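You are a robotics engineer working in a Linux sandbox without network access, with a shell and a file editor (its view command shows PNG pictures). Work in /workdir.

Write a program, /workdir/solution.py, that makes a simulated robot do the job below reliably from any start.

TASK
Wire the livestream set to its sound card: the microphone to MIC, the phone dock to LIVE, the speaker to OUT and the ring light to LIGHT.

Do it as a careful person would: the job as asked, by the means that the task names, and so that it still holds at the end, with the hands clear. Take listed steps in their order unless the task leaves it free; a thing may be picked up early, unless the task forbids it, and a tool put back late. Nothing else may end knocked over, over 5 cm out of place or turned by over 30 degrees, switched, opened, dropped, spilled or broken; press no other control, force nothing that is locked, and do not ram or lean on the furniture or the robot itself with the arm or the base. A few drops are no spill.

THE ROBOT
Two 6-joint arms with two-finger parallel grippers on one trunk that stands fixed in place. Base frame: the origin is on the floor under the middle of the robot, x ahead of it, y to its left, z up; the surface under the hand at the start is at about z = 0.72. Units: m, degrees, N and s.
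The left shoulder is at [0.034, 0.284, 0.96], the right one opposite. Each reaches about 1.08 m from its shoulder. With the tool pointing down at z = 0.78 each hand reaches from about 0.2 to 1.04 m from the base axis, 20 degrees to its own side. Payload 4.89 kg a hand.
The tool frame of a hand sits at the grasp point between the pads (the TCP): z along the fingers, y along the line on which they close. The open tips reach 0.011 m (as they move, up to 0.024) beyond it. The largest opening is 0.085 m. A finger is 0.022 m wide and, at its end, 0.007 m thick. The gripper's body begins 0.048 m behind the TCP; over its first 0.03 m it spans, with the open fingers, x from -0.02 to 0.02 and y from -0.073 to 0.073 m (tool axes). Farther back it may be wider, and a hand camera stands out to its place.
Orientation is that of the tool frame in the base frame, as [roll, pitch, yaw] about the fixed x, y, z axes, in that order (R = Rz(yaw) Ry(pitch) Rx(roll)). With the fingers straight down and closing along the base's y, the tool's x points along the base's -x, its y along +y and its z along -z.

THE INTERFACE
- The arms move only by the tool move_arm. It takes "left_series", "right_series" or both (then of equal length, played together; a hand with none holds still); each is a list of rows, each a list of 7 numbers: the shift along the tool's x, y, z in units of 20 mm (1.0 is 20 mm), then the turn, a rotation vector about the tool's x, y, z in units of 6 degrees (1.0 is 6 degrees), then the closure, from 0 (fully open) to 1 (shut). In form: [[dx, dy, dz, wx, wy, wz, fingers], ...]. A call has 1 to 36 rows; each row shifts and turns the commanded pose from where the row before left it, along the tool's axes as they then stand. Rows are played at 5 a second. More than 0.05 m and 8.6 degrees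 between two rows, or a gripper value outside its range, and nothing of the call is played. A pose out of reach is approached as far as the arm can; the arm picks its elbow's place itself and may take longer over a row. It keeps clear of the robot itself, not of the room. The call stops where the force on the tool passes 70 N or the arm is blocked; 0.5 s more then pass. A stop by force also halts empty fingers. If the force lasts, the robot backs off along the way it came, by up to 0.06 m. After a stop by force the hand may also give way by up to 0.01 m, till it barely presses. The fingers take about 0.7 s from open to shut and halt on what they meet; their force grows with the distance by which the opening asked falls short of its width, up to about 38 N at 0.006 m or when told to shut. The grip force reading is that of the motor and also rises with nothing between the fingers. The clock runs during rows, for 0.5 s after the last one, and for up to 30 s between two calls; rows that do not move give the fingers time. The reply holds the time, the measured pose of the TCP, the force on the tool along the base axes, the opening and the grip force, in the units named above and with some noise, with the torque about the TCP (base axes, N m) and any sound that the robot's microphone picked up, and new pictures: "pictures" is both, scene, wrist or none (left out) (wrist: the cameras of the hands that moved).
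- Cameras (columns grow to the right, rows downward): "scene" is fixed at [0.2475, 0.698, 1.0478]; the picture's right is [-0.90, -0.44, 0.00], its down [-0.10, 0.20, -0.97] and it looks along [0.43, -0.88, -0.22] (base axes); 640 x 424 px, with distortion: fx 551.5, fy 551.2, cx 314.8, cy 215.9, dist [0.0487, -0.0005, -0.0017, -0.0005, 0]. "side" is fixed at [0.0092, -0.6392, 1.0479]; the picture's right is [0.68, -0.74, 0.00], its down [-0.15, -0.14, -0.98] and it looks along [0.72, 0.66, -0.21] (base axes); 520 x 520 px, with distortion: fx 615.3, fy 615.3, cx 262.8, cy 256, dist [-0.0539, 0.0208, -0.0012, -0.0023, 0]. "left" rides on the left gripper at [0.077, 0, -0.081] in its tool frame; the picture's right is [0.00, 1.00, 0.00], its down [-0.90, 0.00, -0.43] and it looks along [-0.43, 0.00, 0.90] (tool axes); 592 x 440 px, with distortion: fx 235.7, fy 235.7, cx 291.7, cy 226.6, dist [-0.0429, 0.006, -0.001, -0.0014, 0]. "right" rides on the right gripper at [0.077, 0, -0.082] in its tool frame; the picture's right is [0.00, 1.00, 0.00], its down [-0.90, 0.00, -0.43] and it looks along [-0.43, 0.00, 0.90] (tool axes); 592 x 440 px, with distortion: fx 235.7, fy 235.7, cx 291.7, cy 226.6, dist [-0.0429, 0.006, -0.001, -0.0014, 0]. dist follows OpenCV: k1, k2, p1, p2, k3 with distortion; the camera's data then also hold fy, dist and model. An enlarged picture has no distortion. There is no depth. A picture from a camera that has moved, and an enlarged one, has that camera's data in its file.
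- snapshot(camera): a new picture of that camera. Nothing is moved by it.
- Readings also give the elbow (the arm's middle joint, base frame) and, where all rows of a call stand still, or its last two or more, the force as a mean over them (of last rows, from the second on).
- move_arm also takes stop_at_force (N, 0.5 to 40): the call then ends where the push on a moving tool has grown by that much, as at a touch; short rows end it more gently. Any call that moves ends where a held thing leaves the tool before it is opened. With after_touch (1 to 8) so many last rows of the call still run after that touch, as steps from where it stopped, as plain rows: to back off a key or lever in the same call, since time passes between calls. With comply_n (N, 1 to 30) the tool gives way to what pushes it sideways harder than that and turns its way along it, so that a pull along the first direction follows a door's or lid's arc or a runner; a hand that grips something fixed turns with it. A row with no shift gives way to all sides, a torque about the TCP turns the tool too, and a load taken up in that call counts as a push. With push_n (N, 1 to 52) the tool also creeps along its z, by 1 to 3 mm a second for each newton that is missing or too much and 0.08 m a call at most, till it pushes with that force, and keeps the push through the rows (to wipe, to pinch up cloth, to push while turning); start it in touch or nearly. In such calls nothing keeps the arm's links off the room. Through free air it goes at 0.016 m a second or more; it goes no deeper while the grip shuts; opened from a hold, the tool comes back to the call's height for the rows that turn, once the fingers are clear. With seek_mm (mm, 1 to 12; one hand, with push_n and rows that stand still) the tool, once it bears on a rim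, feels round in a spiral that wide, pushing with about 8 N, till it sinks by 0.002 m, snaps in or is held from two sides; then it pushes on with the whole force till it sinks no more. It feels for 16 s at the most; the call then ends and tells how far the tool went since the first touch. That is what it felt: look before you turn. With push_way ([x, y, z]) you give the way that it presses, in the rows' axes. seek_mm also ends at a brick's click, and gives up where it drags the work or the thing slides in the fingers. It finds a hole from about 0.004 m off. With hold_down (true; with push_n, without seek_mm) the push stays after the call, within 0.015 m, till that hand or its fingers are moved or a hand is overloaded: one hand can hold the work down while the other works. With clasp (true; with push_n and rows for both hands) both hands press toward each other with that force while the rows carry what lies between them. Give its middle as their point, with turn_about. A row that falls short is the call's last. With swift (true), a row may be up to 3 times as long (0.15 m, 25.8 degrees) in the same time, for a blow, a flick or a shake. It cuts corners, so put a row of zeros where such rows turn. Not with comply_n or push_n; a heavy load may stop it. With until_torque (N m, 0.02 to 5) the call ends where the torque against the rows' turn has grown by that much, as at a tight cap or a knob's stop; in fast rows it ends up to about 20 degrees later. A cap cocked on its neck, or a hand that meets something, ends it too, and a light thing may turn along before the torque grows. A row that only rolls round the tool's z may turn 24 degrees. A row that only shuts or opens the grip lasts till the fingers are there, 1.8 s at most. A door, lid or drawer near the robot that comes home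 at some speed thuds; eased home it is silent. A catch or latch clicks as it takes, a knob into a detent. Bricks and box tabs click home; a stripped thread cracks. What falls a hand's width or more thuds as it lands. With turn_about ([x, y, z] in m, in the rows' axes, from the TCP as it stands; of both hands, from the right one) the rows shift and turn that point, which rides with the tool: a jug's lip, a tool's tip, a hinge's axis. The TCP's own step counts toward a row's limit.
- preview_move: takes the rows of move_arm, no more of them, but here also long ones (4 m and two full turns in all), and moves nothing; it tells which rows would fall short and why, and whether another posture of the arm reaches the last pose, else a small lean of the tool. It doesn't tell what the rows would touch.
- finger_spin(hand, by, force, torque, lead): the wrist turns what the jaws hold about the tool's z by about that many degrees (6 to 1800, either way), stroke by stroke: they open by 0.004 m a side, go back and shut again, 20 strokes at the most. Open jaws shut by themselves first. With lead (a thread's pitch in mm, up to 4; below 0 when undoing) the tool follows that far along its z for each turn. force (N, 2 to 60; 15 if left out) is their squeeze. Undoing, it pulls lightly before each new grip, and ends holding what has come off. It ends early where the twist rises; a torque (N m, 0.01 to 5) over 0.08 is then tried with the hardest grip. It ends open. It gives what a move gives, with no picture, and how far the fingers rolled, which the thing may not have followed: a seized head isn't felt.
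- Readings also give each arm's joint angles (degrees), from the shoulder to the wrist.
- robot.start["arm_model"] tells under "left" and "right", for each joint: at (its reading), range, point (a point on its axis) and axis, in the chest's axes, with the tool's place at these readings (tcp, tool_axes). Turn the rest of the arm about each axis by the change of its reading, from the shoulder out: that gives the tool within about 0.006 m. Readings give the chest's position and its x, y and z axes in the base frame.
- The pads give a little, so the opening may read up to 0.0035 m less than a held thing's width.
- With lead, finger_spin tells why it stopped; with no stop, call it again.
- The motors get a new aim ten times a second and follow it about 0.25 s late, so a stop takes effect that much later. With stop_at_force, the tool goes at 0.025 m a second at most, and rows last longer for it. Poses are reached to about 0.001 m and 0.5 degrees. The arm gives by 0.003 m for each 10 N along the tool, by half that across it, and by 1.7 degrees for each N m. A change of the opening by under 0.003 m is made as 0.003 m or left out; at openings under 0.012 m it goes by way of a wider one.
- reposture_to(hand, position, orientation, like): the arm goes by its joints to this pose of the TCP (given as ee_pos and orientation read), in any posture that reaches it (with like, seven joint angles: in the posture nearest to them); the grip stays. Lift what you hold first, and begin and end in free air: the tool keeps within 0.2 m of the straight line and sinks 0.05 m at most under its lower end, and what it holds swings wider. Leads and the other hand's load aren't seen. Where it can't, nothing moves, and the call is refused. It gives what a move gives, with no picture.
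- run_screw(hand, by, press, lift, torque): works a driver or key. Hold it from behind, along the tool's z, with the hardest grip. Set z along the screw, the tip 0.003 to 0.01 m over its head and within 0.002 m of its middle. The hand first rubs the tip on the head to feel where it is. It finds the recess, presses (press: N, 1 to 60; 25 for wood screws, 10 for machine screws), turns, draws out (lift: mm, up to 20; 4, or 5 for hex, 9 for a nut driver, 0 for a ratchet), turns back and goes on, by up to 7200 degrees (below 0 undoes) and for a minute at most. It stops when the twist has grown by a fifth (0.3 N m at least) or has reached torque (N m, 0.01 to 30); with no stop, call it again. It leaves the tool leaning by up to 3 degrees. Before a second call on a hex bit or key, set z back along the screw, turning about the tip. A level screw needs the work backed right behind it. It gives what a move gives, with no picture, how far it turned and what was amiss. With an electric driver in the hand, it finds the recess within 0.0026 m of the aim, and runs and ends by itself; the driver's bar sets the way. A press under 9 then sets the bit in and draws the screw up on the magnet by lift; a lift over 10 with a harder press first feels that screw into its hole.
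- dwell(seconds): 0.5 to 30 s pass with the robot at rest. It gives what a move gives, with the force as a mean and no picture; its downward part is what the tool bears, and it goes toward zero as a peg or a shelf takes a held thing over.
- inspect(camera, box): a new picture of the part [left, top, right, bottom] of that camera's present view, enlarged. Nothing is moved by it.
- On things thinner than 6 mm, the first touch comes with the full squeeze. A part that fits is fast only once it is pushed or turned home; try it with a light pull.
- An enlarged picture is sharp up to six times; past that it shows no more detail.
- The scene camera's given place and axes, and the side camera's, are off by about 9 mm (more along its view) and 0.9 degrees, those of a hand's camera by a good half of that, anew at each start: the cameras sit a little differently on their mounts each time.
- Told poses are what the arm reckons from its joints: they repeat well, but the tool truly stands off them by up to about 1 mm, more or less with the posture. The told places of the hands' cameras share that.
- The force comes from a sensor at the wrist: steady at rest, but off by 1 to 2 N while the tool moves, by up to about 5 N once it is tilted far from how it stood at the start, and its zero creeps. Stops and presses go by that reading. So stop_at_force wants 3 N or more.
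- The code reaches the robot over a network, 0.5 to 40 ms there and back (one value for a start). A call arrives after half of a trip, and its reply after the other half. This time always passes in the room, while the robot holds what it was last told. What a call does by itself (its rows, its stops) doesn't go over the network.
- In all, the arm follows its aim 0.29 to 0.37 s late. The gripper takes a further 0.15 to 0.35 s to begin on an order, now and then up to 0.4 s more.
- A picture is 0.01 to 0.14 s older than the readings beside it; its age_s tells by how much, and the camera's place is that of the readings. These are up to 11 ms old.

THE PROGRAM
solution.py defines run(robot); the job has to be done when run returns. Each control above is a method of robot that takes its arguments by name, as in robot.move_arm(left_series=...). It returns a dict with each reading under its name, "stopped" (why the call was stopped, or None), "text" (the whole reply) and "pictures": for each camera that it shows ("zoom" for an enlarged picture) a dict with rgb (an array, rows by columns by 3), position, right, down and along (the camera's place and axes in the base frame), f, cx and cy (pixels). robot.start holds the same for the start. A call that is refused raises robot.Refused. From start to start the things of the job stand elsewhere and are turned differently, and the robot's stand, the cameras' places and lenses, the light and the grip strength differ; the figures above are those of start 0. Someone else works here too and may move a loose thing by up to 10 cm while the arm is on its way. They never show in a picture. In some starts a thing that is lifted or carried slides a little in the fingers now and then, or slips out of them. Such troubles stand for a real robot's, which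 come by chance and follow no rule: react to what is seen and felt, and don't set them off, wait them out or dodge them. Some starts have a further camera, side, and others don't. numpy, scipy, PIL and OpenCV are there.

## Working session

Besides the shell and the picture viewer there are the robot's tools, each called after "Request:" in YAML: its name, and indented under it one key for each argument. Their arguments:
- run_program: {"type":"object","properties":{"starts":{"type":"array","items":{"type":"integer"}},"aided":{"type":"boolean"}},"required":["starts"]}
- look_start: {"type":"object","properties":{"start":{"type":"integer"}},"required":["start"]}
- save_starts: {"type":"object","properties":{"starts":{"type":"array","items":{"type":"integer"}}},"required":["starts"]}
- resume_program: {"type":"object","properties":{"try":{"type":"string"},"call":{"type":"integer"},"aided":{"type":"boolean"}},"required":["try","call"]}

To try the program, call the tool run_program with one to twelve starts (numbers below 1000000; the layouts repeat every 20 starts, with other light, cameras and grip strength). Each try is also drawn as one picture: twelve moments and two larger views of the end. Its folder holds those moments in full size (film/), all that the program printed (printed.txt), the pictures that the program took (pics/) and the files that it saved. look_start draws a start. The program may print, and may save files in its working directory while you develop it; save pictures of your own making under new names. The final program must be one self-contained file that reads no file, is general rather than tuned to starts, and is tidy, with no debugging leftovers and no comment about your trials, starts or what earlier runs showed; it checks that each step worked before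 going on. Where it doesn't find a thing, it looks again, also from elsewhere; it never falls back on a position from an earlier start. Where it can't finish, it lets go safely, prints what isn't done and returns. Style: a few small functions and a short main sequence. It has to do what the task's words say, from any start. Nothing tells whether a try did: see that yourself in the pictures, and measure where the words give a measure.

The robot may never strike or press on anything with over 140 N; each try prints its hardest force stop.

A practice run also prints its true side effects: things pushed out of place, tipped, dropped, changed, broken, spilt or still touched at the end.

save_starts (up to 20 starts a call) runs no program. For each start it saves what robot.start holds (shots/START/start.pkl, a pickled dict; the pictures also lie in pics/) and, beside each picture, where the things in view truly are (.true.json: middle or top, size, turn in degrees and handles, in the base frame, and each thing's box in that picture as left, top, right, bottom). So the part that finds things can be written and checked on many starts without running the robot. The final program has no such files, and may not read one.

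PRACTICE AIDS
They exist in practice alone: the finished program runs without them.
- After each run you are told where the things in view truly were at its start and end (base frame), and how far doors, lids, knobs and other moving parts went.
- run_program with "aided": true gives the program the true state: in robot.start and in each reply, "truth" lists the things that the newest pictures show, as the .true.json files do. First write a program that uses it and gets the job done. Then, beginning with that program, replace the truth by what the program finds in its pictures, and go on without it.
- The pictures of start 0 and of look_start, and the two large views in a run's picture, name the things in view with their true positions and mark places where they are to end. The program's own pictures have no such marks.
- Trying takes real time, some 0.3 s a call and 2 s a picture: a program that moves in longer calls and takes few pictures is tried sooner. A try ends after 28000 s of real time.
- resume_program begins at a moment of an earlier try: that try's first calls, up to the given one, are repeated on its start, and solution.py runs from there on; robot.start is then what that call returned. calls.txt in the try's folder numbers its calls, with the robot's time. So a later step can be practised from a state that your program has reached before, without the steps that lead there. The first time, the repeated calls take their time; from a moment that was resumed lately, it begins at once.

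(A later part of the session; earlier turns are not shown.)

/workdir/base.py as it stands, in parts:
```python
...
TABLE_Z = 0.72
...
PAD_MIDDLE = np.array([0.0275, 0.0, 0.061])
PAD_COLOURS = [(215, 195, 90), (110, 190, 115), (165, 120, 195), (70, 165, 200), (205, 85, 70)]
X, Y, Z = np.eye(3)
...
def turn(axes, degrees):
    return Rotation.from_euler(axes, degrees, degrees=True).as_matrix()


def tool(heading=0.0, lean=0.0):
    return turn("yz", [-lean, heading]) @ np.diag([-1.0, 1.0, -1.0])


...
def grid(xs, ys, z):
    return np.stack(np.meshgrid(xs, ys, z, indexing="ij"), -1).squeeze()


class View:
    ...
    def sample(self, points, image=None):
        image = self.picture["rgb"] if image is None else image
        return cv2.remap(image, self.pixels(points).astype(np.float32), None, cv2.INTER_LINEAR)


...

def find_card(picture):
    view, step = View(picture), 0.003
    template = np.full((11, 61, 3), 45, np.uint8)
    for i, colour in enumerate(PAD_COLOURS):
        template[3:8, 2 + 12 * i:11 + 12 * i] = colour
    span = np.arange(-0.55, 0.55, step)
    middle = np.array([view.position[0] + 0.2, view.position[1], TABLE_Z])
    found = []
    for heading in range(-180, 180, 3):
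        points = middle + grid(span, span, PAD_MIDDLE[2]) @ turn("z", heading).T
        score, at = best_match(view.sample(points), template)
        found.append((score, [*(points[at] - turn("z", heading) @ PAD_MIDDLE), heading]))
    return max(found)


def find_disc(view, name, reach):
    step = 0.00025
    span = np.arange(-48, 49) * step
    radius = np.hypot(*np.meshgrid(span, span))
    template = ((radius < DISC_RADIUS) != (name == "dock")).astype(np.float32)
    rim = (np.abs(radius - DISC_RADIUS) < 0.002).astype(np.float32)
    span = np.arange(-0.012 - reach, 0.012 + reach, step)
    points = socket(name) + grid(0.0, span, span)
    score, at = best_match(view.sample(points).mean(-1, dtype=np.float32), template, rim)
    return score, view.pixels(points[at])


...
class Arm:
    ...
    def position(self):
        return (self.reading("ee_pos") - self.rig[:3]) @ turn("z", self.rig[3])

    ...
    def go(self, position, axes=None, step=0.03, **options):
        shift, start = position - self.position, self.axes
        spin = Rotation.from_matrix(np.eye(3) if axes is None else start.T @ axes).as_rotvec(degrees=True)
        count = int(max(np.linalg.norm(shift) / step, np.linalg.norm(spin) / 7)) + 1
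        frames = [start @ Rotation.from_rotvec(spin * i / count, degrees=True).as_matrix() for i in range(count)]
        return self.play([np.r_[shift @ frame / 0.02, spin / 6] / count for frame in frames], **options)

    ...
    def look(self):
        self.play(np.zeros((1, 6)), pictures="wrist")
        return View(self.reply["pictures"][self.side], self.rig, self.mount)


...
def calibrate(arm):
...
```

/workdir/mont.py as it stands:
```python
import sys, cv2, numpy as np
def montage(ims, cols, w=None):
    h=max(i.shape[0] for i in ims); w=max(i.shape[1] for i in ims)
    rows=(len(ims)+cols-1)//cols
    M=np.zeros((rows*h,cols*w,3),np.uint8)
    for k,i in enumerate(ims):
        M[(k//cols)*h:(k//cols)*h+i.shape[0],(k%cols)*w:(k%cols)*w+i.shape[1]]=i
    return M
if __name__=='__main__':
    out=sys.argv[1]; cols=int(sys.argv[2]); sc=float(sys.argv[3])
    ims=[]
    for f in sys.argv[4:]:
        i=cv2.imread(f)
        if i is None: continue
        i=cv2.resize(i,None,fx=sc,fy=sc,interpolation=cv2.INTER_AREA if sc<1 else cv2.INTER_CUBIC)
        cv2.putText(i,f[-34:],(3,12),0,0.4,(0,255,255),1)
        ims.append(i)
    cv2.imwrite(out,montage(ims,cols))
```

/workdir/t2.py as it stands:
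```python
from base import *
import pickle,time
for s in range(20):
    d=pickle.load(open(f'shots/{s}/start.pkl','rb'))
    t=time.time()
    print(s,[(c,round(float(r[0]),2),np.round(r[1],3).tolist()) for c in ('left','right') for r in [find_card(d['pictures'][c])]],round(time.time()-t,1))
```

```bash
cd /workdir; python3 - <<'EOF'
s=open('base.py').read()
a=s.index('def find_card'); b=s.index('def find_disc')
s=s[:a]+'''def find_card(picture):
    view = View(picture)
    span = np.arange(-0.6, 0.6, 0.002)
    points = grid(view.position[0] + 0.2 + span, view.position[1] + span, TABLE_Z + PAD_MIDDLE[2])
    hue, saturation, value = np.moveaxis(cv2.cvtColor(view.sample(points) / np.float32(255), cv2.COLOR_RGB2HSV), -1, 0)
    vivid = np.clip(saturation * value / 0.15, 0, 1)
    pads = [cv2.blur(vivid * (np.abs((hue - pad + 180) % 360 - 180) < 22), (7, 7)) for pad in PAD_HUES]
    middles = np.argwhere(pads[2] >= 0.5 * pads[2].max())[:5000]
    headings = np.arange(-180, 180)
    across = 18 * np.stack([-np.sin(np.radians(headings)), np.cos(np.radians(headings))], -1)
    places = [np.rint(middles[:, None] + i * across).astype(int).clip(0, len(span) - 1) for i in range(-2, 3)]
    scores = np.prod([pad[at[..., 0], at[..., 1]] for pad, at in zip(pads, places)], 0) ** 0.2
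    i, j = np.unravel_index(scores.argmax(), scores.shape)
    return scores[i, j], np.r_[points[tuple(middles[i])] - turn("z", headings[j]) @ PAD_MIDDLE, headings[j]]


'''+s[b:]
s=s.replace("PAD_COLOURS = [(215, 195, 90), (110, 190, 115), (165, 120, 195), (70, 165, 200), (205, 85, 70)]","PAD_HUES = [50, 123, 276, 196, 7]")
open('base.py','w').write(s)
EOF
python3 t2.py
```

```text
0 [('left', 0.02, [1.228, -0.354, 0.72, -155.0]), ('right', 0.98, [0.756, 0.002, 0.72, -2.0])] 0.2
1 [('left', 1.0, [0.687, 0.021, 0.72, 0.0]), ('right', 1.0, [0.697, 0.047, 0.72, -1.0])] 0.2
2 [('left', 1.0, [0.737, -0.014, 0.72, 0.0]), ('right', 1.0, [0.742, -0.018, 0.72, -1.0])] 0.2
3 [('left', 1.0, [0.612, 0.044, 0.72, 90.0]), ('right', 0.99, [0.612, 0.038, 0.72, 90.0])] 0.2
4 [('left', 1.0, [0.702, -0.07, 0.72, 0.0]), ('right', 1.0, [0.679, -0.073, 0.72, 0.0])] 0.3
5 [('left', 1.0, [0.74, -0.009, 0.72, 0.0]), ('right', 0.1, [0.796, 0.231, 0.72, 73.0])] 0.3
6 [('left', 0.06, [1.125, 0.261, 0.72, 101.0]), ('right', 1.0, [0.736, -0.009, 0.72, 0.0])] 0.1
7 [('left', 0.22, [0.732, 0.027, 0.72, 5.0]), ('right', 0.22, [0.749, 0.034, 0.72, 5.0])] 0.2
8 [('left', 0.02, [1.057, 0.117, 0.72, -3.0]), ('right', 0.92, [0.734, -0.005, 0.72, -1.0])] 0.2
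9 [('left', 1.0, [0.611, 0.04, 0.72, 90.0]), ('right', 0.0, [0.622, 0.071, 0.72, -180.0])] 0.1
10 [('left', 0.2, [0.735, 0.029, 0.72, 2.0]), ('right', 0.1, [0.605, -0.613, 0.72, 41.0])] 0.2
11 [('left', 0.48, [0.742, -0.008, 0.72, 0.0]), ('right', 0.06, [0.744, -0.021, 0.72, -4.0])] 0.1
12 [('left', 0.16, [0.738, -0.023, 0.72, 5.0]), ('right', 1.0, [0.742, -0.009, 0.72, -1.0])] 0.2
13 [('left', 0.06, [1.115, 0.305, 0.72, 25.0]), ('right', 0.07, [0.811, -0.028, 0.72, -172.0])] 0.1
14 [('left', 0.25, [0.727, -0.007, 0.72, -5.0]), ('right', 1.0, [0.745, -0.007, 0.72, -1.0])] 0.1
15 [('left', 1.0, [0.746, -0.012, 0.72, -1.0]), ('right', 1.0, [0.744, -0.015, 0.72, 0.0])] 0.2
16 [('left', 0.03, [1.001, 0.692, 0.72, 33.0]), ('right', 1.0, [0.745, -0.016, 0.72, 0.0])] 0.1
17 [('left', 1.0, [0.734, -0.072, 0.72, -1.0]), ('right', 1.0, [0.747, -0.065, 0.72, 0.0])] 0.1
18 [('left', 1.0, [0.609, 0.042, 0.72, 90.0]), ('right', 0.01, [1.187, 0.281, 0.72, -122.0])] 0.1
19 [('left', 1.0, [0.614, 0.03, 0.72, 90.0]), ('right', 1.0, [0.601, 0.041, 0.72, 89.0])] 0.1
```

```bash
cd /workdir; cat > exp3.py <<'EOF'
import pickle, time
LOOKOUTS = [(0.68, -0.05), (0.55, -0.15), (0.80, -0.15), (0.55, 0.15), (0.55, -0.35)]
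CAMERA = np.array([0.077, 0.0, -0.081])
def find_rig(arm):
    arm.go(np.r_[arm.position[:2], 1.1])
    for x, y in LOOKOUTS:
        arm.go(np.array([x, y, 1.1]), tool())
        score, rig = find_card(arm.look().picture)
        print(score, rig)
        if score > 0.7:
            arm.rig = rig
            arm.go(np.array([-0.08, 0, 0.36]), tool())
            arm.go(np.array([-0.08, 0, 0.16]), tool())
            score, arm.rig = find_card(arm.look().picture)
            print(score, arm.rig)
            return
def run(robot):
    spare, arm = Arm(robot, 'left'), Arm(robot, 'right')
    spare.go(np.r_[spare.position[:2], 1.12]); spare.go(np.array([0.35, 0.55, 1.12]))
    find_rig(arm)
    calibrate(arm)
    log = []
    for x, y, z in [(-0.2, 0, 0.33), (-0.16, 0.2, 0.2), (-0.16, 0.0, 0.2), (-0.16, -0.2, 0.2)]:
        arm.go(np.array([x, y, z]) - tool() @ CAMERA, tool())
        v = arm.look(); log.append((v.picture, arm.rig, arm.mount, arm.reply.get('truth')))
    pickle.dump(log, open('log.pkl', 'wb'))
EOF
cat base.py exp3.py > solution.py
```

```text
(no output)
```

Request:
run_program:
  starts: [1,3,5,6]
  aided: true

```text
start 1: the program ran to its end; ended at 46 s after 30 calls; force stops 0; side effects: none; picture: runs/008_start1/film.png
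truly, at the start (base frame, m): red lead middle [0.505, 0.16, 0.725]; red plug middle [0.592, 0.219, 0.727], turned -84.0 degrees; red plug middle [0.614, 0.127, 0.727], turned -84.0 degrees; white lead middle [0.541, 0.108, 0.723]; white plug middle [0.623, 0.162, 0.725], turned -85.0 degrees; white plug middle [0.632, 0.07, 0.725], turned -85.0 degrees; yellow lead middle [0.522, -0.022, 0.723]; yellow plug middle [0.608, 0.032, 0.726], turned -85.0 degrees; yellow plug middle [0.617, -0.06, 0.726], turned -85.0 degrees; black lead middle [0.466, -0.175, 0.723]; black plug middle [0.56, -0.141, 0.725], turned -97.0 degrees; black plug middle [0.548, -0.232, 0.726], turned -97.0 degrees; shadow drum middle [0.57, -0.405, 0.759], turned -90.0 degrees; phin leaflet middle [0.884, 0.04, 0.853], turned 90.0 degrees
truly, at the end (base frame, m): red lead middle [0.505, 0.16, 0.725]; red plug middle [0.592, 0.219, 0.727], turned -84.0 degrees; red plug middle [0.614, 0.127, 0.727], turned -84.0 degrees; white lead middle [0.541, 0.108, 0.723]; white plug middle [0.623, 0.162, 0.725], turned -85.0 degrees; white plug middle [0.632, 0.07, 0.725], turned -85.0 degrees; yellow lead middle [0.522, -0.022, 0.723]; yellow plug middle [0.608, 0.032, 0.726], turned -85.0 degrees; yellow plug middle [0.617, -0.06, 0.726], turned -85.0 degrees; black lead middle [0.466, -0.175, 0.723]; black plug middle [0.56, -0.141, 0.725], turned -97.0 degrees; black plug middle [0.548, -0.232, 0.726], turned -97.0 degrees; shadow drum middle [0.57, -0.405, 0.759], turned -90.0 degrees; phin leaflet middle [0.884, 0.04, 0.853], turned 90.0 degrees; green lantern roof middle [0.705, -0.505, 0.741], turned -90.0 degrees; sweets tray leaflet middle [0.884, -0.4, 0.853], turned 90.0 degrees
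0.9151878 [0.6952 0.0488 0.72   0.    ]
1.0 [0.6977 0.0443 0.72   0.    ]
37 [0.69266728 0.04115741 0.71970285 0.11540519] [-0.00163958 -0.00532308  0.00386925 -0.24888129 -0.29891465 -0.29581051]
37 [0.69267424 0.04107311 0.71961996 0.11298786] [-0.00167011 -0.00544082  0.00389017 -0.27729337 -0.30361593 -0.27809194]
37 [0.6926584  0.0410518  0.71959014 0.11448535] [-0.00165442 -0.0054818   0.00394469 -0.27974252 -0.30995057 -0.28195575]

start 3: the program ran to its end; ended at 55 s after 32 calls; force stops 0; side effects: none; picture: runs/008_start3/film.png
truly, at the start (base frame, m): red lead middle [0.409, -0.229, 0.719]; red plug middle [0.357, -0.133, 0.727], turned 3.0 degrees; red plug middle [0.449, -0.128, 0.727], turned 3.0 degrees; white lead middle [0.615, -0.099, 0.724]; white plug middle [0.601, -0.001, 0.725], turned -20.0 degrees; white plug middle [0.688, -0.032, 0.725], turned -20.0 degrees; yellow lead middle [0.684, -0.127, 0.723]; yellow plug middle [0.645, -0.034, 0.726], turned -4.0 degrees; yellow plug middle [0.737, -0.04, 0.726], turned -4.0 degrees; black lead middle [0.855, -0.13, 0.723]; black plug middle [0.813, -0.039, 0.725], turned -3.0 degrees; black plug middle [0.905, -0.044, 0.726], turned -3.0 degrees; phin leaflet middle [0.61, 0.234, 0.853], turned -180.0 degrees; red phin cup middle [0.735, 0.415, 0.75], turned -180.0 degrees; small coffee glass middle [0.83, 0.387, 0.759], turned -180.0 degrees; gold phin cup middle [0.455, 0.405, 0.75], turned -180.0 degrees
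truly, at the end (base frame, m): red lead middle [0.409, -0.229, 0.719]; red plug middle [0.357, -0.133, 0.727], turned 3.0 degrees; red plug middle [0.449, -0.128, 0.727], turned 3.0 degrees; white lead middle [0.615, -0.099, 0.724]; white plug middle [0.601, -0.001, 0.725], turned -20.0 degrees; white plug middle [0.688, -0.032, 0.725], turned -20.0 degrees; yellow lead middle [0.684, -0.127, 0.723]; yellow plug middle [0.645, -0.034, 0.726], turned -4.0 degrees; yellow plug middle [0.737, -0.04, 0.726], turned -4.0 degrees; black lead middle [0.855, -0.13, 0.723]; black plug middle [0.813, -0.039, 0.725], turned -3.0 degrees; black plug middle [0.905, -0.044, 0.726], turned -3.0 degrees; shadow drum middle [1.055, -0.08, 0.759], turned 0.0 degrees; phin leaflet middle [0.61, 0.234, 0.853], turned -180.0 degrees; electric candle middle [1.14, -0.125, 0.762], turned 0.0 degrees; sweets tray leaflet middle [1.05, 0.234, 0.853], turned -180.0 degrees
0.41865113 [6.085e-01 4.190e-02 7.200e-01 9.000e+01]
0.9950735 [6.128e-01 4.030e-02 7.200e-01 9.000e+01]
1.0 [6.08820059e-01 3.78041884e-02 7.20000000e-01 8.90000000e+01]
32 [6.09952098e-01 4.23203004e-02 7.20246646e-01 8.99352211e+01] [ 0.00197347  0.00195352 -0.0040848   0.06857144 -0.2829437  -0.42325004]
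38 [6.09885939e-01 4.23521877e-02 7.20449831e-01 8.99427170e+01] [ 0.00208676  0.00167851 -0.00409279 -0.02354849 -0.29042452 -0.41998783]
38 [6.09931549e-01 4.23266719e-02 7.20353390e-01 8.99581942e+01] [ 0.00193469  0.00174745 -0.00410125  0.01698197 -0.26620515 -0.42677125]

start 5: the program ran to its end; ended at 47 s after 30 calls; force stops 0; side effects: none; picture: runs/008_start5/film.png
truly, at the start (base frame, m): red lead middle [0.562, 0.256, 0.723]; red plug middle [0.671, 0.248, 0.727], turned -119.0 degrees; red plug middle [0.626, 0.168, 0.727], turned -119.0 degrees; white lead middle [0.507, 0.011, 0.722]; white plug middle [0.545, 0.093, 0.725], turned -62.0 degrees; white plug middle [0.622, 0.008, 0.725], turned -72.0 degrees; yellow lead middle [0.539, 0.014, 0.724]; yellow plug middle [0.647, 0.043, 0.726], turned -96.0 degrees; yellow plug middle [0.611, -0.04, 0.726], turned -91.0 degrees; black lead middle [0.618, -0.315, 0.723]; black plug middle [0.688, -0.244, 0.725], turned -73.0 degrees; black plug middle [0.716, -0.332, 0.726], turned -72.0 degrees; shadow drum middle [0.62, -0.455, 0.759], turned -90.0 degrees; electric candle middle [0.575, -0.54, 0.762], turned -90.0 degrees
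truly, at the end (base frame, m): red lead middle [0.562, 0.256, 0.723]; red plug middle [0.671, 0.248, 0.727], turned -119.0 degrees; red plug middle [0.626, 0.168, 0.727], turned -119.0 degrees; white lead middle [0.507, 0.011, 0.722]; white plug middle [0.545, 0.093, 0.725], turned -62.0 degrees; white plug middle [0.622, 0.008, 0.725], turned -72.0 degrees; yellow lead middle [0.539, 0.014, 0.724]; yellow plug middle [0.647, 0.043, 0.726], turned -96.0 degrees; yellow plug middle [0.611, -0.04, 0.726], turned -91.0 degrees; black lead middle [0.618, -0.315, 0.723]; black plug middle [0.688, -0.244, 0.725], turned -73.0 degrees; black plug middle [0.716, -0.332, 0.726], turned -72.0 degrees; shadow drum middle [0.62, -0.455, 0.759], turned -90.0 degrees; phin leaflet middle [0.934, -0.01, 0.853], turned 90.0 degrees; green lantern roof middle [0.755, -0.555, 0.741], turned -90.0 degrees; sweets tray leaflet middle [0.934, -0.45, 0.853], turned 90.0 degrees
0.8563029 [ 0.7391 -0.0059  0.72    0.    ]
1.0 [ 0.7411 -0.0124  0.72    0.    ]
36 [ 0.74191095 -0.00910914  0.72048771  0.00327878] [ 3.29977770e-04 -1.04608003e-03  2.87380973e-03 -4.25869101e-01
 -2.99081657e-01 -1.61605060e-01]
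36 [ 0.74188781 -0.00911256  0.72018595  0.01063002] [ 3.08625714e-04 -1.09423542e-03  2.96708918e-03 -3.76101022e-01
 -2.97670640e-01 -1.71212567e-01]
36 [ 0.74191594 -0.00901615  0.72035046  0.00901476] [ 3.62279408e-04 -1.04385699e-03  2.91725240e-03 -4.00098344e-01
 -2.90218082e-01 -1.70687475e-01]

start 6: the program ran to its end; ended at 49 s after 30 calls; force stops 0; side effects: none; picture: runs/008_start6/film.png
truly, at the start (base frame, m): red lead middle [0.586, 0.27, 0.723]; red plug middle [0.695, 0.278, 0.727], turned -111.0 degrees; red plug middle [0.662, 0.192, 0.727], turned -111.0 degrees; white lead middle [0.567, -0.056, 0.724]; white plug middle [0.652, -0.005, 0.725], turned -87.0 degrees; white plug middle [0.657, -0.097, 0.725], turned -88.0 degrees; yellow lead middle [0.545, -0.05, 0.726]; yellow plug middle [0.615, -0.045, 0.726], turned 112.0 degrees; yellow plug middle [0.619, -0.104, 0.732], turned 36.0 degrees; black lead middle [0.513, -0.186, 0.723]; black plug middle [0.607, -0.19, 0.725], turned -126.0 degrees; black plug middle [0.568, -0.277, 0.726], turned -124.0 degrees; shadow drum middle [0.62, -0.455, 0.759], turned -90.0 degrees; electric candle middle [0.575, -0.54, 0.762], turned -90.0 degrees; sweets tray leaflet middle [0.934, -0.45, 0.853], turned 90.0 degrees; green lantern roof middle [0.755, -0.555, 0.741], turned -90.0 degrees
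truly, at the end (base frame, m): red lead middle [0.586, 0.27, 0.723]; red plug middle [0.695, 0.278, 0.727], turned -111.0 degrees; red plug middle [0.662, 0.192, 0.727], turned -111.0 degrees; white lead middle [0.567, -0.056, 0.724]; white plug middle [0.652, -0.005, 0.725], turned -87.0 degrees; white plug middle [0.657, -0.097, 0.725], turned -88.0 degrees; yellow lead middle [0.545, -0.05, 0.726]; yellow plug middle [0.615, -0.045, 0.726], turned 112.0 degrees; yellow plug middle [0.619, -0.104, 0.732], turned 36.0 degrees; black lead middle [0.513, -0.186, 0.723]; black plug middle [0.607, -0.19, 0.725], turned -126.0 degrees; black plug middle [0.568, -0.277, 0.726], turned -124.0 degrees; shadow drum middle [0.62, -0.455, 0.759], turned -90.0 degrees; phin leaflet middle [0.934, -0.01, 0.853], turned 90.0 degrees; electric candle middle [0.575, -0.54, 0.762], turned -90.0 degrees; green lantern roof middle [0.755, -0.555, 0.741], turned -90.0 degrees
0.8447442 [ 0.739  -0.0083  0.72    0.    ]
1.0 [ 0.7399 -0.0119  0.72    0.    ]
36 [ 0.74224393 -0.00983447  0.72008035 -0.03932548] [ 0.00249452  0.00208924  0.00606166 -0.0239773  -0.35361853  0.41383201]
36 [ 0.74219295 -0.00980991  0.71998088 -0.01579778] [ 0.00243608  0.00198359  0.00607522 -0.0345516  -0.33001052  0.41309838]
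36 [ 0.74215769 -0.00983851  0.71992009 -0.03673568] [ 0.00248283  0.00199976  0.00609815 -0.01361959 -0.34810882  0.43191636]
```

```bash
cd /workdir; cat > t3.py <<'EOF'
from base import *
import pickle,sys
from mont import montage
ims=[]
for run in sys.argv[1:]:
    log=pickle.load(open(run+'/log.pkl','rb'))
    row=[]
    for k,(p,rig,mount,truth) in enumerate(log):
        v=View(p,rig,mount)
        ys=np.arange(0.36,-0.40,-0.001) if k==0 else v.position[1]+np.arange(0.18,-0.18,-0.001)
        row.append(v.sample(grid(np.arange(0.01,-0.31,-0.001),ys,0.005))[...,::-1])
    ims.append(np.hstack(row))
cv2.imwrite('v/a.png',np.vstack(ims))
EOF
python3 t3.py runs/008_start{1,3,5,6}
```

```text
(no output)
```

View /workdir/v/a.png

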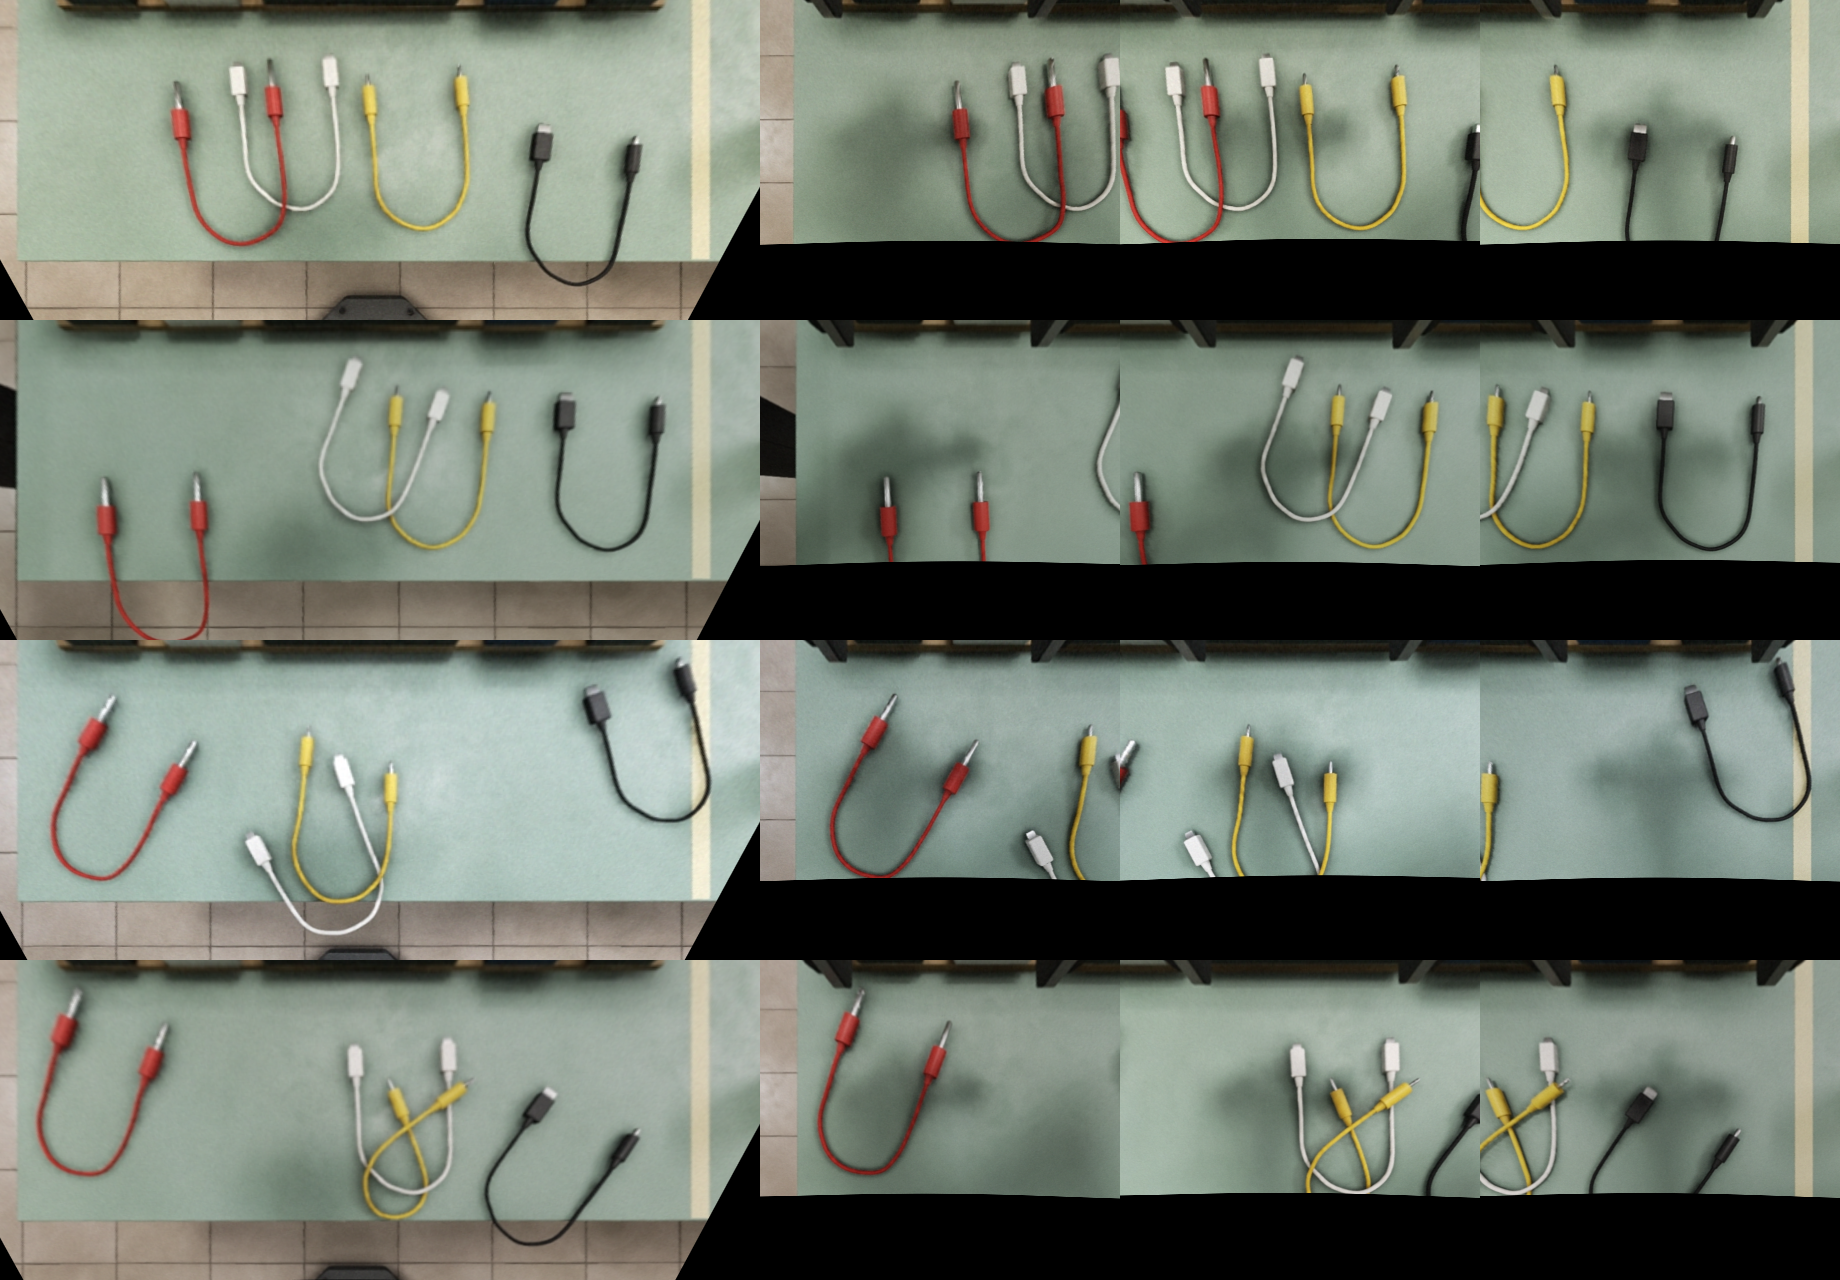

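```bash
cd /workdir; cat > vis.py <<'EOF'
from collections import namedtuple

Plug = namedtuple("Plug", "colour width height pin")
JACK = Plug("red", 0.015, 0.015, 0.030)
USB_C = Plug("white", 0.014, 0.010, 0.0065)
MINI_JACK = Plug("yellow", 0.012, 0.012, 0.014)
USB_A = Plug("black", 0.017, 0.011, 0.009)
BARREL = Plug("black", 0.012, 0.012, 0.0095)
BODY = 0.028
MM = 0.001
PLAN = grid(np.arange(-0.31, 0.0, MM), np.arange(-0.42, 0.37, MM), 0.005)
TABLE = (PLAN[..., 0] > -0.248) & (PLAN[..., 0] < -0.012) & (PLAN[..., 1] < 0.340)


def ramp(value, low, high):
    return np.clip((value - low) / (high - low), 0, 1).astype(np.float32)


def lead_maps(view):
    plan = view.sample(PLAN)
    seen = view.sample(PLAN, np.ones(view.picture["rgb"].shape[:2], np.float32)) > 0.99
    bare = np.where((TABLE & seen)[..., None], plan, np.median(plan[TABLE & seen], 0)).astype(np.uint8)
    r, g, b = np.moveaxis(np.log((plan + 8.0) / (cv2.medianBlur(bare, 51) + 8.0)), -1, 0)
    light = (r + g + b) / 3
    maps = {"red": ramp(r - g, 0.35, 0.75),
            "yellow": ramp(g - b, 0.25, 0.55) * ramp(r - g, 0.8, 0.5),
            "white": ramp(light + (r + b) / 2 - g, 0.08, 0.22) * ramp(np.abs(r - b), 0.28, 0.18),
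            "black": ramp(light, -0.45, -0.8) * ramp(r - b, 0.6, 0.4)}
    return {colour: cover * (seen & TABLE) for colour, cover in maps.items()}


def stencil(heading, *boxes):
    span = np.arange(-45, 46) * MM
    along, across = np.moveaxis(grid(span, span, 0.0) @ turn("z", heading)[:, :2], -1, 0)
    out = 0
    for weight, back, front, inner, outer in boxes:
        inside = (ramp(np.minimum(along - back, front - along), -MM / 2, MM / 2)
                  * ramp(np.minimum(np.abs(across) - inner, outer - np.abs(across)), -MM / 2, MM / 2))
        out = out + weight * inside / inside.sum()
    return out


def find_plugs(cover, plug):
    half, side = BODY / 2, plug.width / 2
    headings = np.arange(-180, 180, 5)
    scores = np.stack([cv2.filter2D(cover, -1, stencil(
        heading, (0.8, -half, half, -1, side), (0.2, -half - 0.02, -half, -1, 0.002),
        (-0.6, -half, half, side + MM, side + 0.004), (-0.3, half + MM, half + 0.006, -1, side),
        (-0.2, -half - 0.005, -half - MM, 0.0045, side + 0.002))) for heading in headings])
    best, found = scores.max(0), []
    for _ in range(2):
        at = np.unravel_index(best.argmax(), best.shape)
        found.append((best[at], PLAN[at], headings[scores[(slice(None), *at)].argmax()]))
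        best[np.linalg.norm(PLAN - PLAN[at], axis=-1) < 0.016] = -1
    at = np.unravel_index(best.argmax(), best.shape); found.append((best[at], PLAN[at], 0))
    return found
EOF
cat > t4.py <<'EOF'
exec(open('base.py').read()); exec(open('vis.py').read())
import pickle,sys,time
COL=dict(red=(0,0,255),yellow=(0,255,255),white=(255,255,255),black=(255,90,0))
ims=[]
for run in sys.argv[1:]:
    log=pickle.load(open(run+'/log.pkl','rb'))
    row=[]
    for k,(p,rig,mount,truth) in enumerate(log):
        v=View(p,rig,mount); m=lead_maps(v)
        im=np.clip(sum(m[c][...,None]*np.array(COL[c]) for c in m),0,255).astype(np.uint8)
        if k in (0,2): row.append(im[::-1,::-1])
        if k==0 or k==2:
          for plug in (JACK,USB_C,MINI_JACK,USB_A,BARREL):
            t=time.time(); f=find_plugs(m[plug.colour],plug); out=[]
            for sc,pos,h in f:
                T=[t for t in log[0][3] if t['name']==plug.colour+' plug']
                c=pos+turn('z',h)@X*plug.pin/2
                e=[((np.array(t['centre'])-rig[:3])@turn('z',rig[3])-c)@turn('z',h) for t in T]; j=np.argmin([np.linalg.norm(x) for x in e])
                out.append(f'{sc:.2f} e({e[j][0]*1e3:.1f},{e[j][1]*1e3:.1f},{T[j]["yaw"]+90-rig[3]-h:.0f})')
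            if k==0: print(run[-7:],k,plug.colour,plug.width,*out)
    ims.append(np.hstack(row))
cv2.imwrite('v/a.png',np.vstack(ims))
EOF
time python3 t4.py runs/008_start{1,3,5,6}
```

```text
_start1 0 red 0.015 0.92 e(-1.4,-2.0,1) 0.89 e(-1.5,-1.1,1) 0.51 e(14.5,4.1,6)
_start1 0 white 0.014 0.95 e(-3.9,-0.9,-0) 0.95 e(-2.8,-2.0,-0) 0.67 e(170.1,369.1,5)
_start1 0 yellow 0.012 0.81 e(-1.0,-1.4,-0) 0.74 e(-0.7,-0.4,-0) 0.52 e(15.1,1.1,5)
_start1 0 black 0.017 0.77 e(-0.5,-2.4,-2) 0.57 e(-0.3,-1.1,3) 0.52 e(15.3,-4.8,-7)
_start1 0 black 0.012 0.56 e(-41.2,119.7,-102) 0.54 e(-95.1,-5.8,-172) 0.54 e(5.0,-5.8,-7)
_start3 0 red 0.015 0.93 e(-0.6,-2.5,-2) 0.87 e(-0.5,-0.2,3) 0.51 e(15.6,-2.2,3)
_start3 0 white 0.014 0.93 e(-3.5,-0.2,0) 0.93 e(-3.8,0.7,0) 0.67 e(156.5,262.9,-20)
_start3 0 yellow 0.012 0.83 e(-1.2,0.4,1) 0.77 e(-1.3,0.4,1) 0.54 e(14.8,-1.1,-4)
_start3 0 black 0.017 0.76 e(-0.6,-1.1,-3) 0.56 e(0.3,-1.1,-3) 0.51 e(15.4,-4.1,-3)
_start3 0 black 0.012 0.61 e(-0.9,-1.1,-3) 0.57 e(-0.3,-4.5,-8) 0.50 e(21.1,-1.1,-3)
_start5 0 red 0.015 0.94 e(2.2,-1.6,1) 0.86 e(1.4,-2.1,1) 0.49 e(12.1,-20.0,-29)
_start5 0 white 0.014 0.95 e(-0.5,-1.5,-2) 0.87 e(-3.5,-0.9,-2) 0.63 e(110.8,358.0,18)
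_start5 0 yellow 0.012 0.83 e(0.2,-1.3,-1) 0.78 e(1.1,-1.0,-1) 0.52 e(16.1,-1.0,-6)
_start5 0 black 0.017 0.81 e(-0.1,-2.6,-2) 0.58 e(-0.3,-5.3,-8) 0.50 e(14.5,7.0,18)
_start5 0 black 0.012 0.67 e(-1.1,-7.8,-13) 0.60 e(-0.4,-2.6,-2) 0.52 e(16.3,5.0,17)
_start6 0 red 0.015 0.92 e(-0.6,-2.4,-1) 0.82 e(1.6,-2.7,-1) 0.48 e(13.7,-10.2,-21)
_start6 0 white 0.014 0.91 e(-3.4,-0.2,-2) 0.85 e(-5.4,1.8,2) 0.65 e(145.6,252.8,2)
_start6 0 yellow 0.012 0.83 e(-4.1,0.3,181) 0.78 e(0.4,0.2,182) 0.58 e(4.9,-15.2,126)
_start6 0 black 0.017 0.81 e(-0.6,-2.7,-4) 0.72 e(-0.2,-1.0,-1) 0.52 e(10.5,-15.3,-34)
_start6 0 black 0.012 0.61 e(-1.8,-0.7,1) 0.53 e(-82.6,-3.6,-174) 0.53 e(19.3,-16.3,-34)
real	0m36.668s
user	0m30.699s
sys	0m1.971s
```

View /workdir/v/a.png

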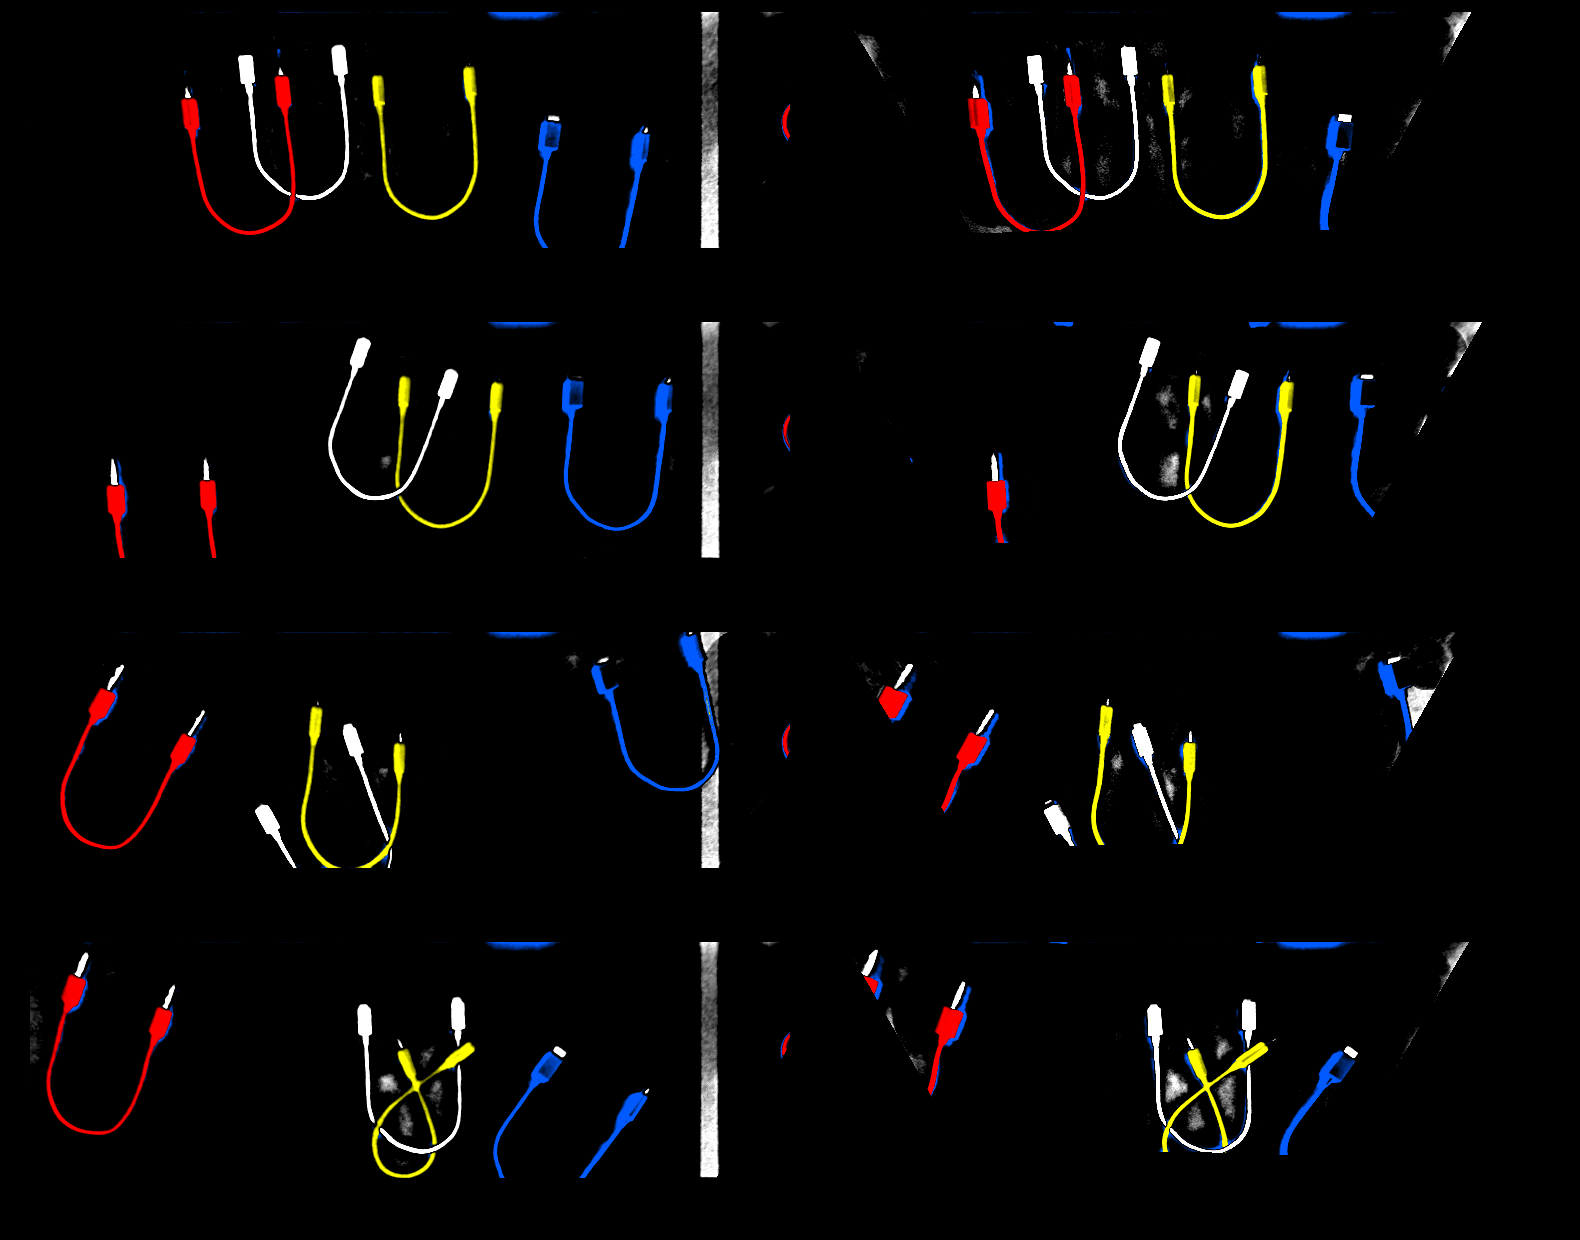

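```bash
cd /workdir; cat > t5.py <<'EOF'
exec(open('base.py').read()); exec(open('vis.py').read())
import pickle,sys,time
ims=[]
for run in sys.argv[1:]:
    log=pickle.load(open(run+'/log.pkl','rb'))
    p,rig,mount,truth=log[0]
    view=View(p,rig,mount)
    plan = view.sample(PLAN)
    r,g,b=np.moveaxis(np.log(plan+8.0),-1,0)
    W=(r+b)/2-g; L=(r+g+b)/3; Yl=r-b
    m=lambda a: a-np.median(a[TABLE])
    print(np.median(W[TABLE]),np.median(Yl[TABLE]),np.median(plan[TABLE],0))
    ims.append(np.hstack([np.clip(128+k*m(a),0,255).astype(np.uint8)[::-1,::-1][:270,150:] for k,a in ((700,W),(150,L),(350,Yl))]))
cv2.imwrite('v/a.png',np.vstack(ims))
fix=np.r_[4.41e-3,-2.95e-3,-4.81e-3,0.09,-0.268,0.14]
L={n:p for n,p,_ in pickle.load(open('runs/003_start0/log.pkl','rb'))}
ims=[]
for n,c,h,z in [('z2',[0.654,0.011],7,0.73),('z4',[0.676,-0.246],14,0.731),('z3',[0.69,-0.071],-32,0.726),('v0',[0.592,0.228],2,0.7275),('v4',[0.698,-0.335],14,0.726)]:
    v=View(L[n],np.zeros(4),fix)
    im=v.sample(np.r_[c,z]+grid(np.arange(-0.04,0.04,0.000125),np.arange(-0.02,0.02,0.000125),0.0)@turn('z',h).T)[::-1,::-1,::-1].copy()
    for k in range(-40,40,5): cv2.line(im,(0,320-8*k),(20 if k%10 else 40,320-8*k),(0,0,255),1)
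    ims.append(im)
cv2.imwrite('v/b.png',np.hstack(ims))
EOF
python3 t5.py runs/008_start{1,3,5,6}
```

```text
-0.09277470849197744 0.034289073478632304 [169. 183. 163.]
-0.09695921037122268 -0.014084739881738528 [143. 160. 145.]
-0.07174310787492999 -0.06453852113757108 [172. 192. 184.]
-0.07813731089543197 -0.006472514505617255 [151. 165. 152.]
```

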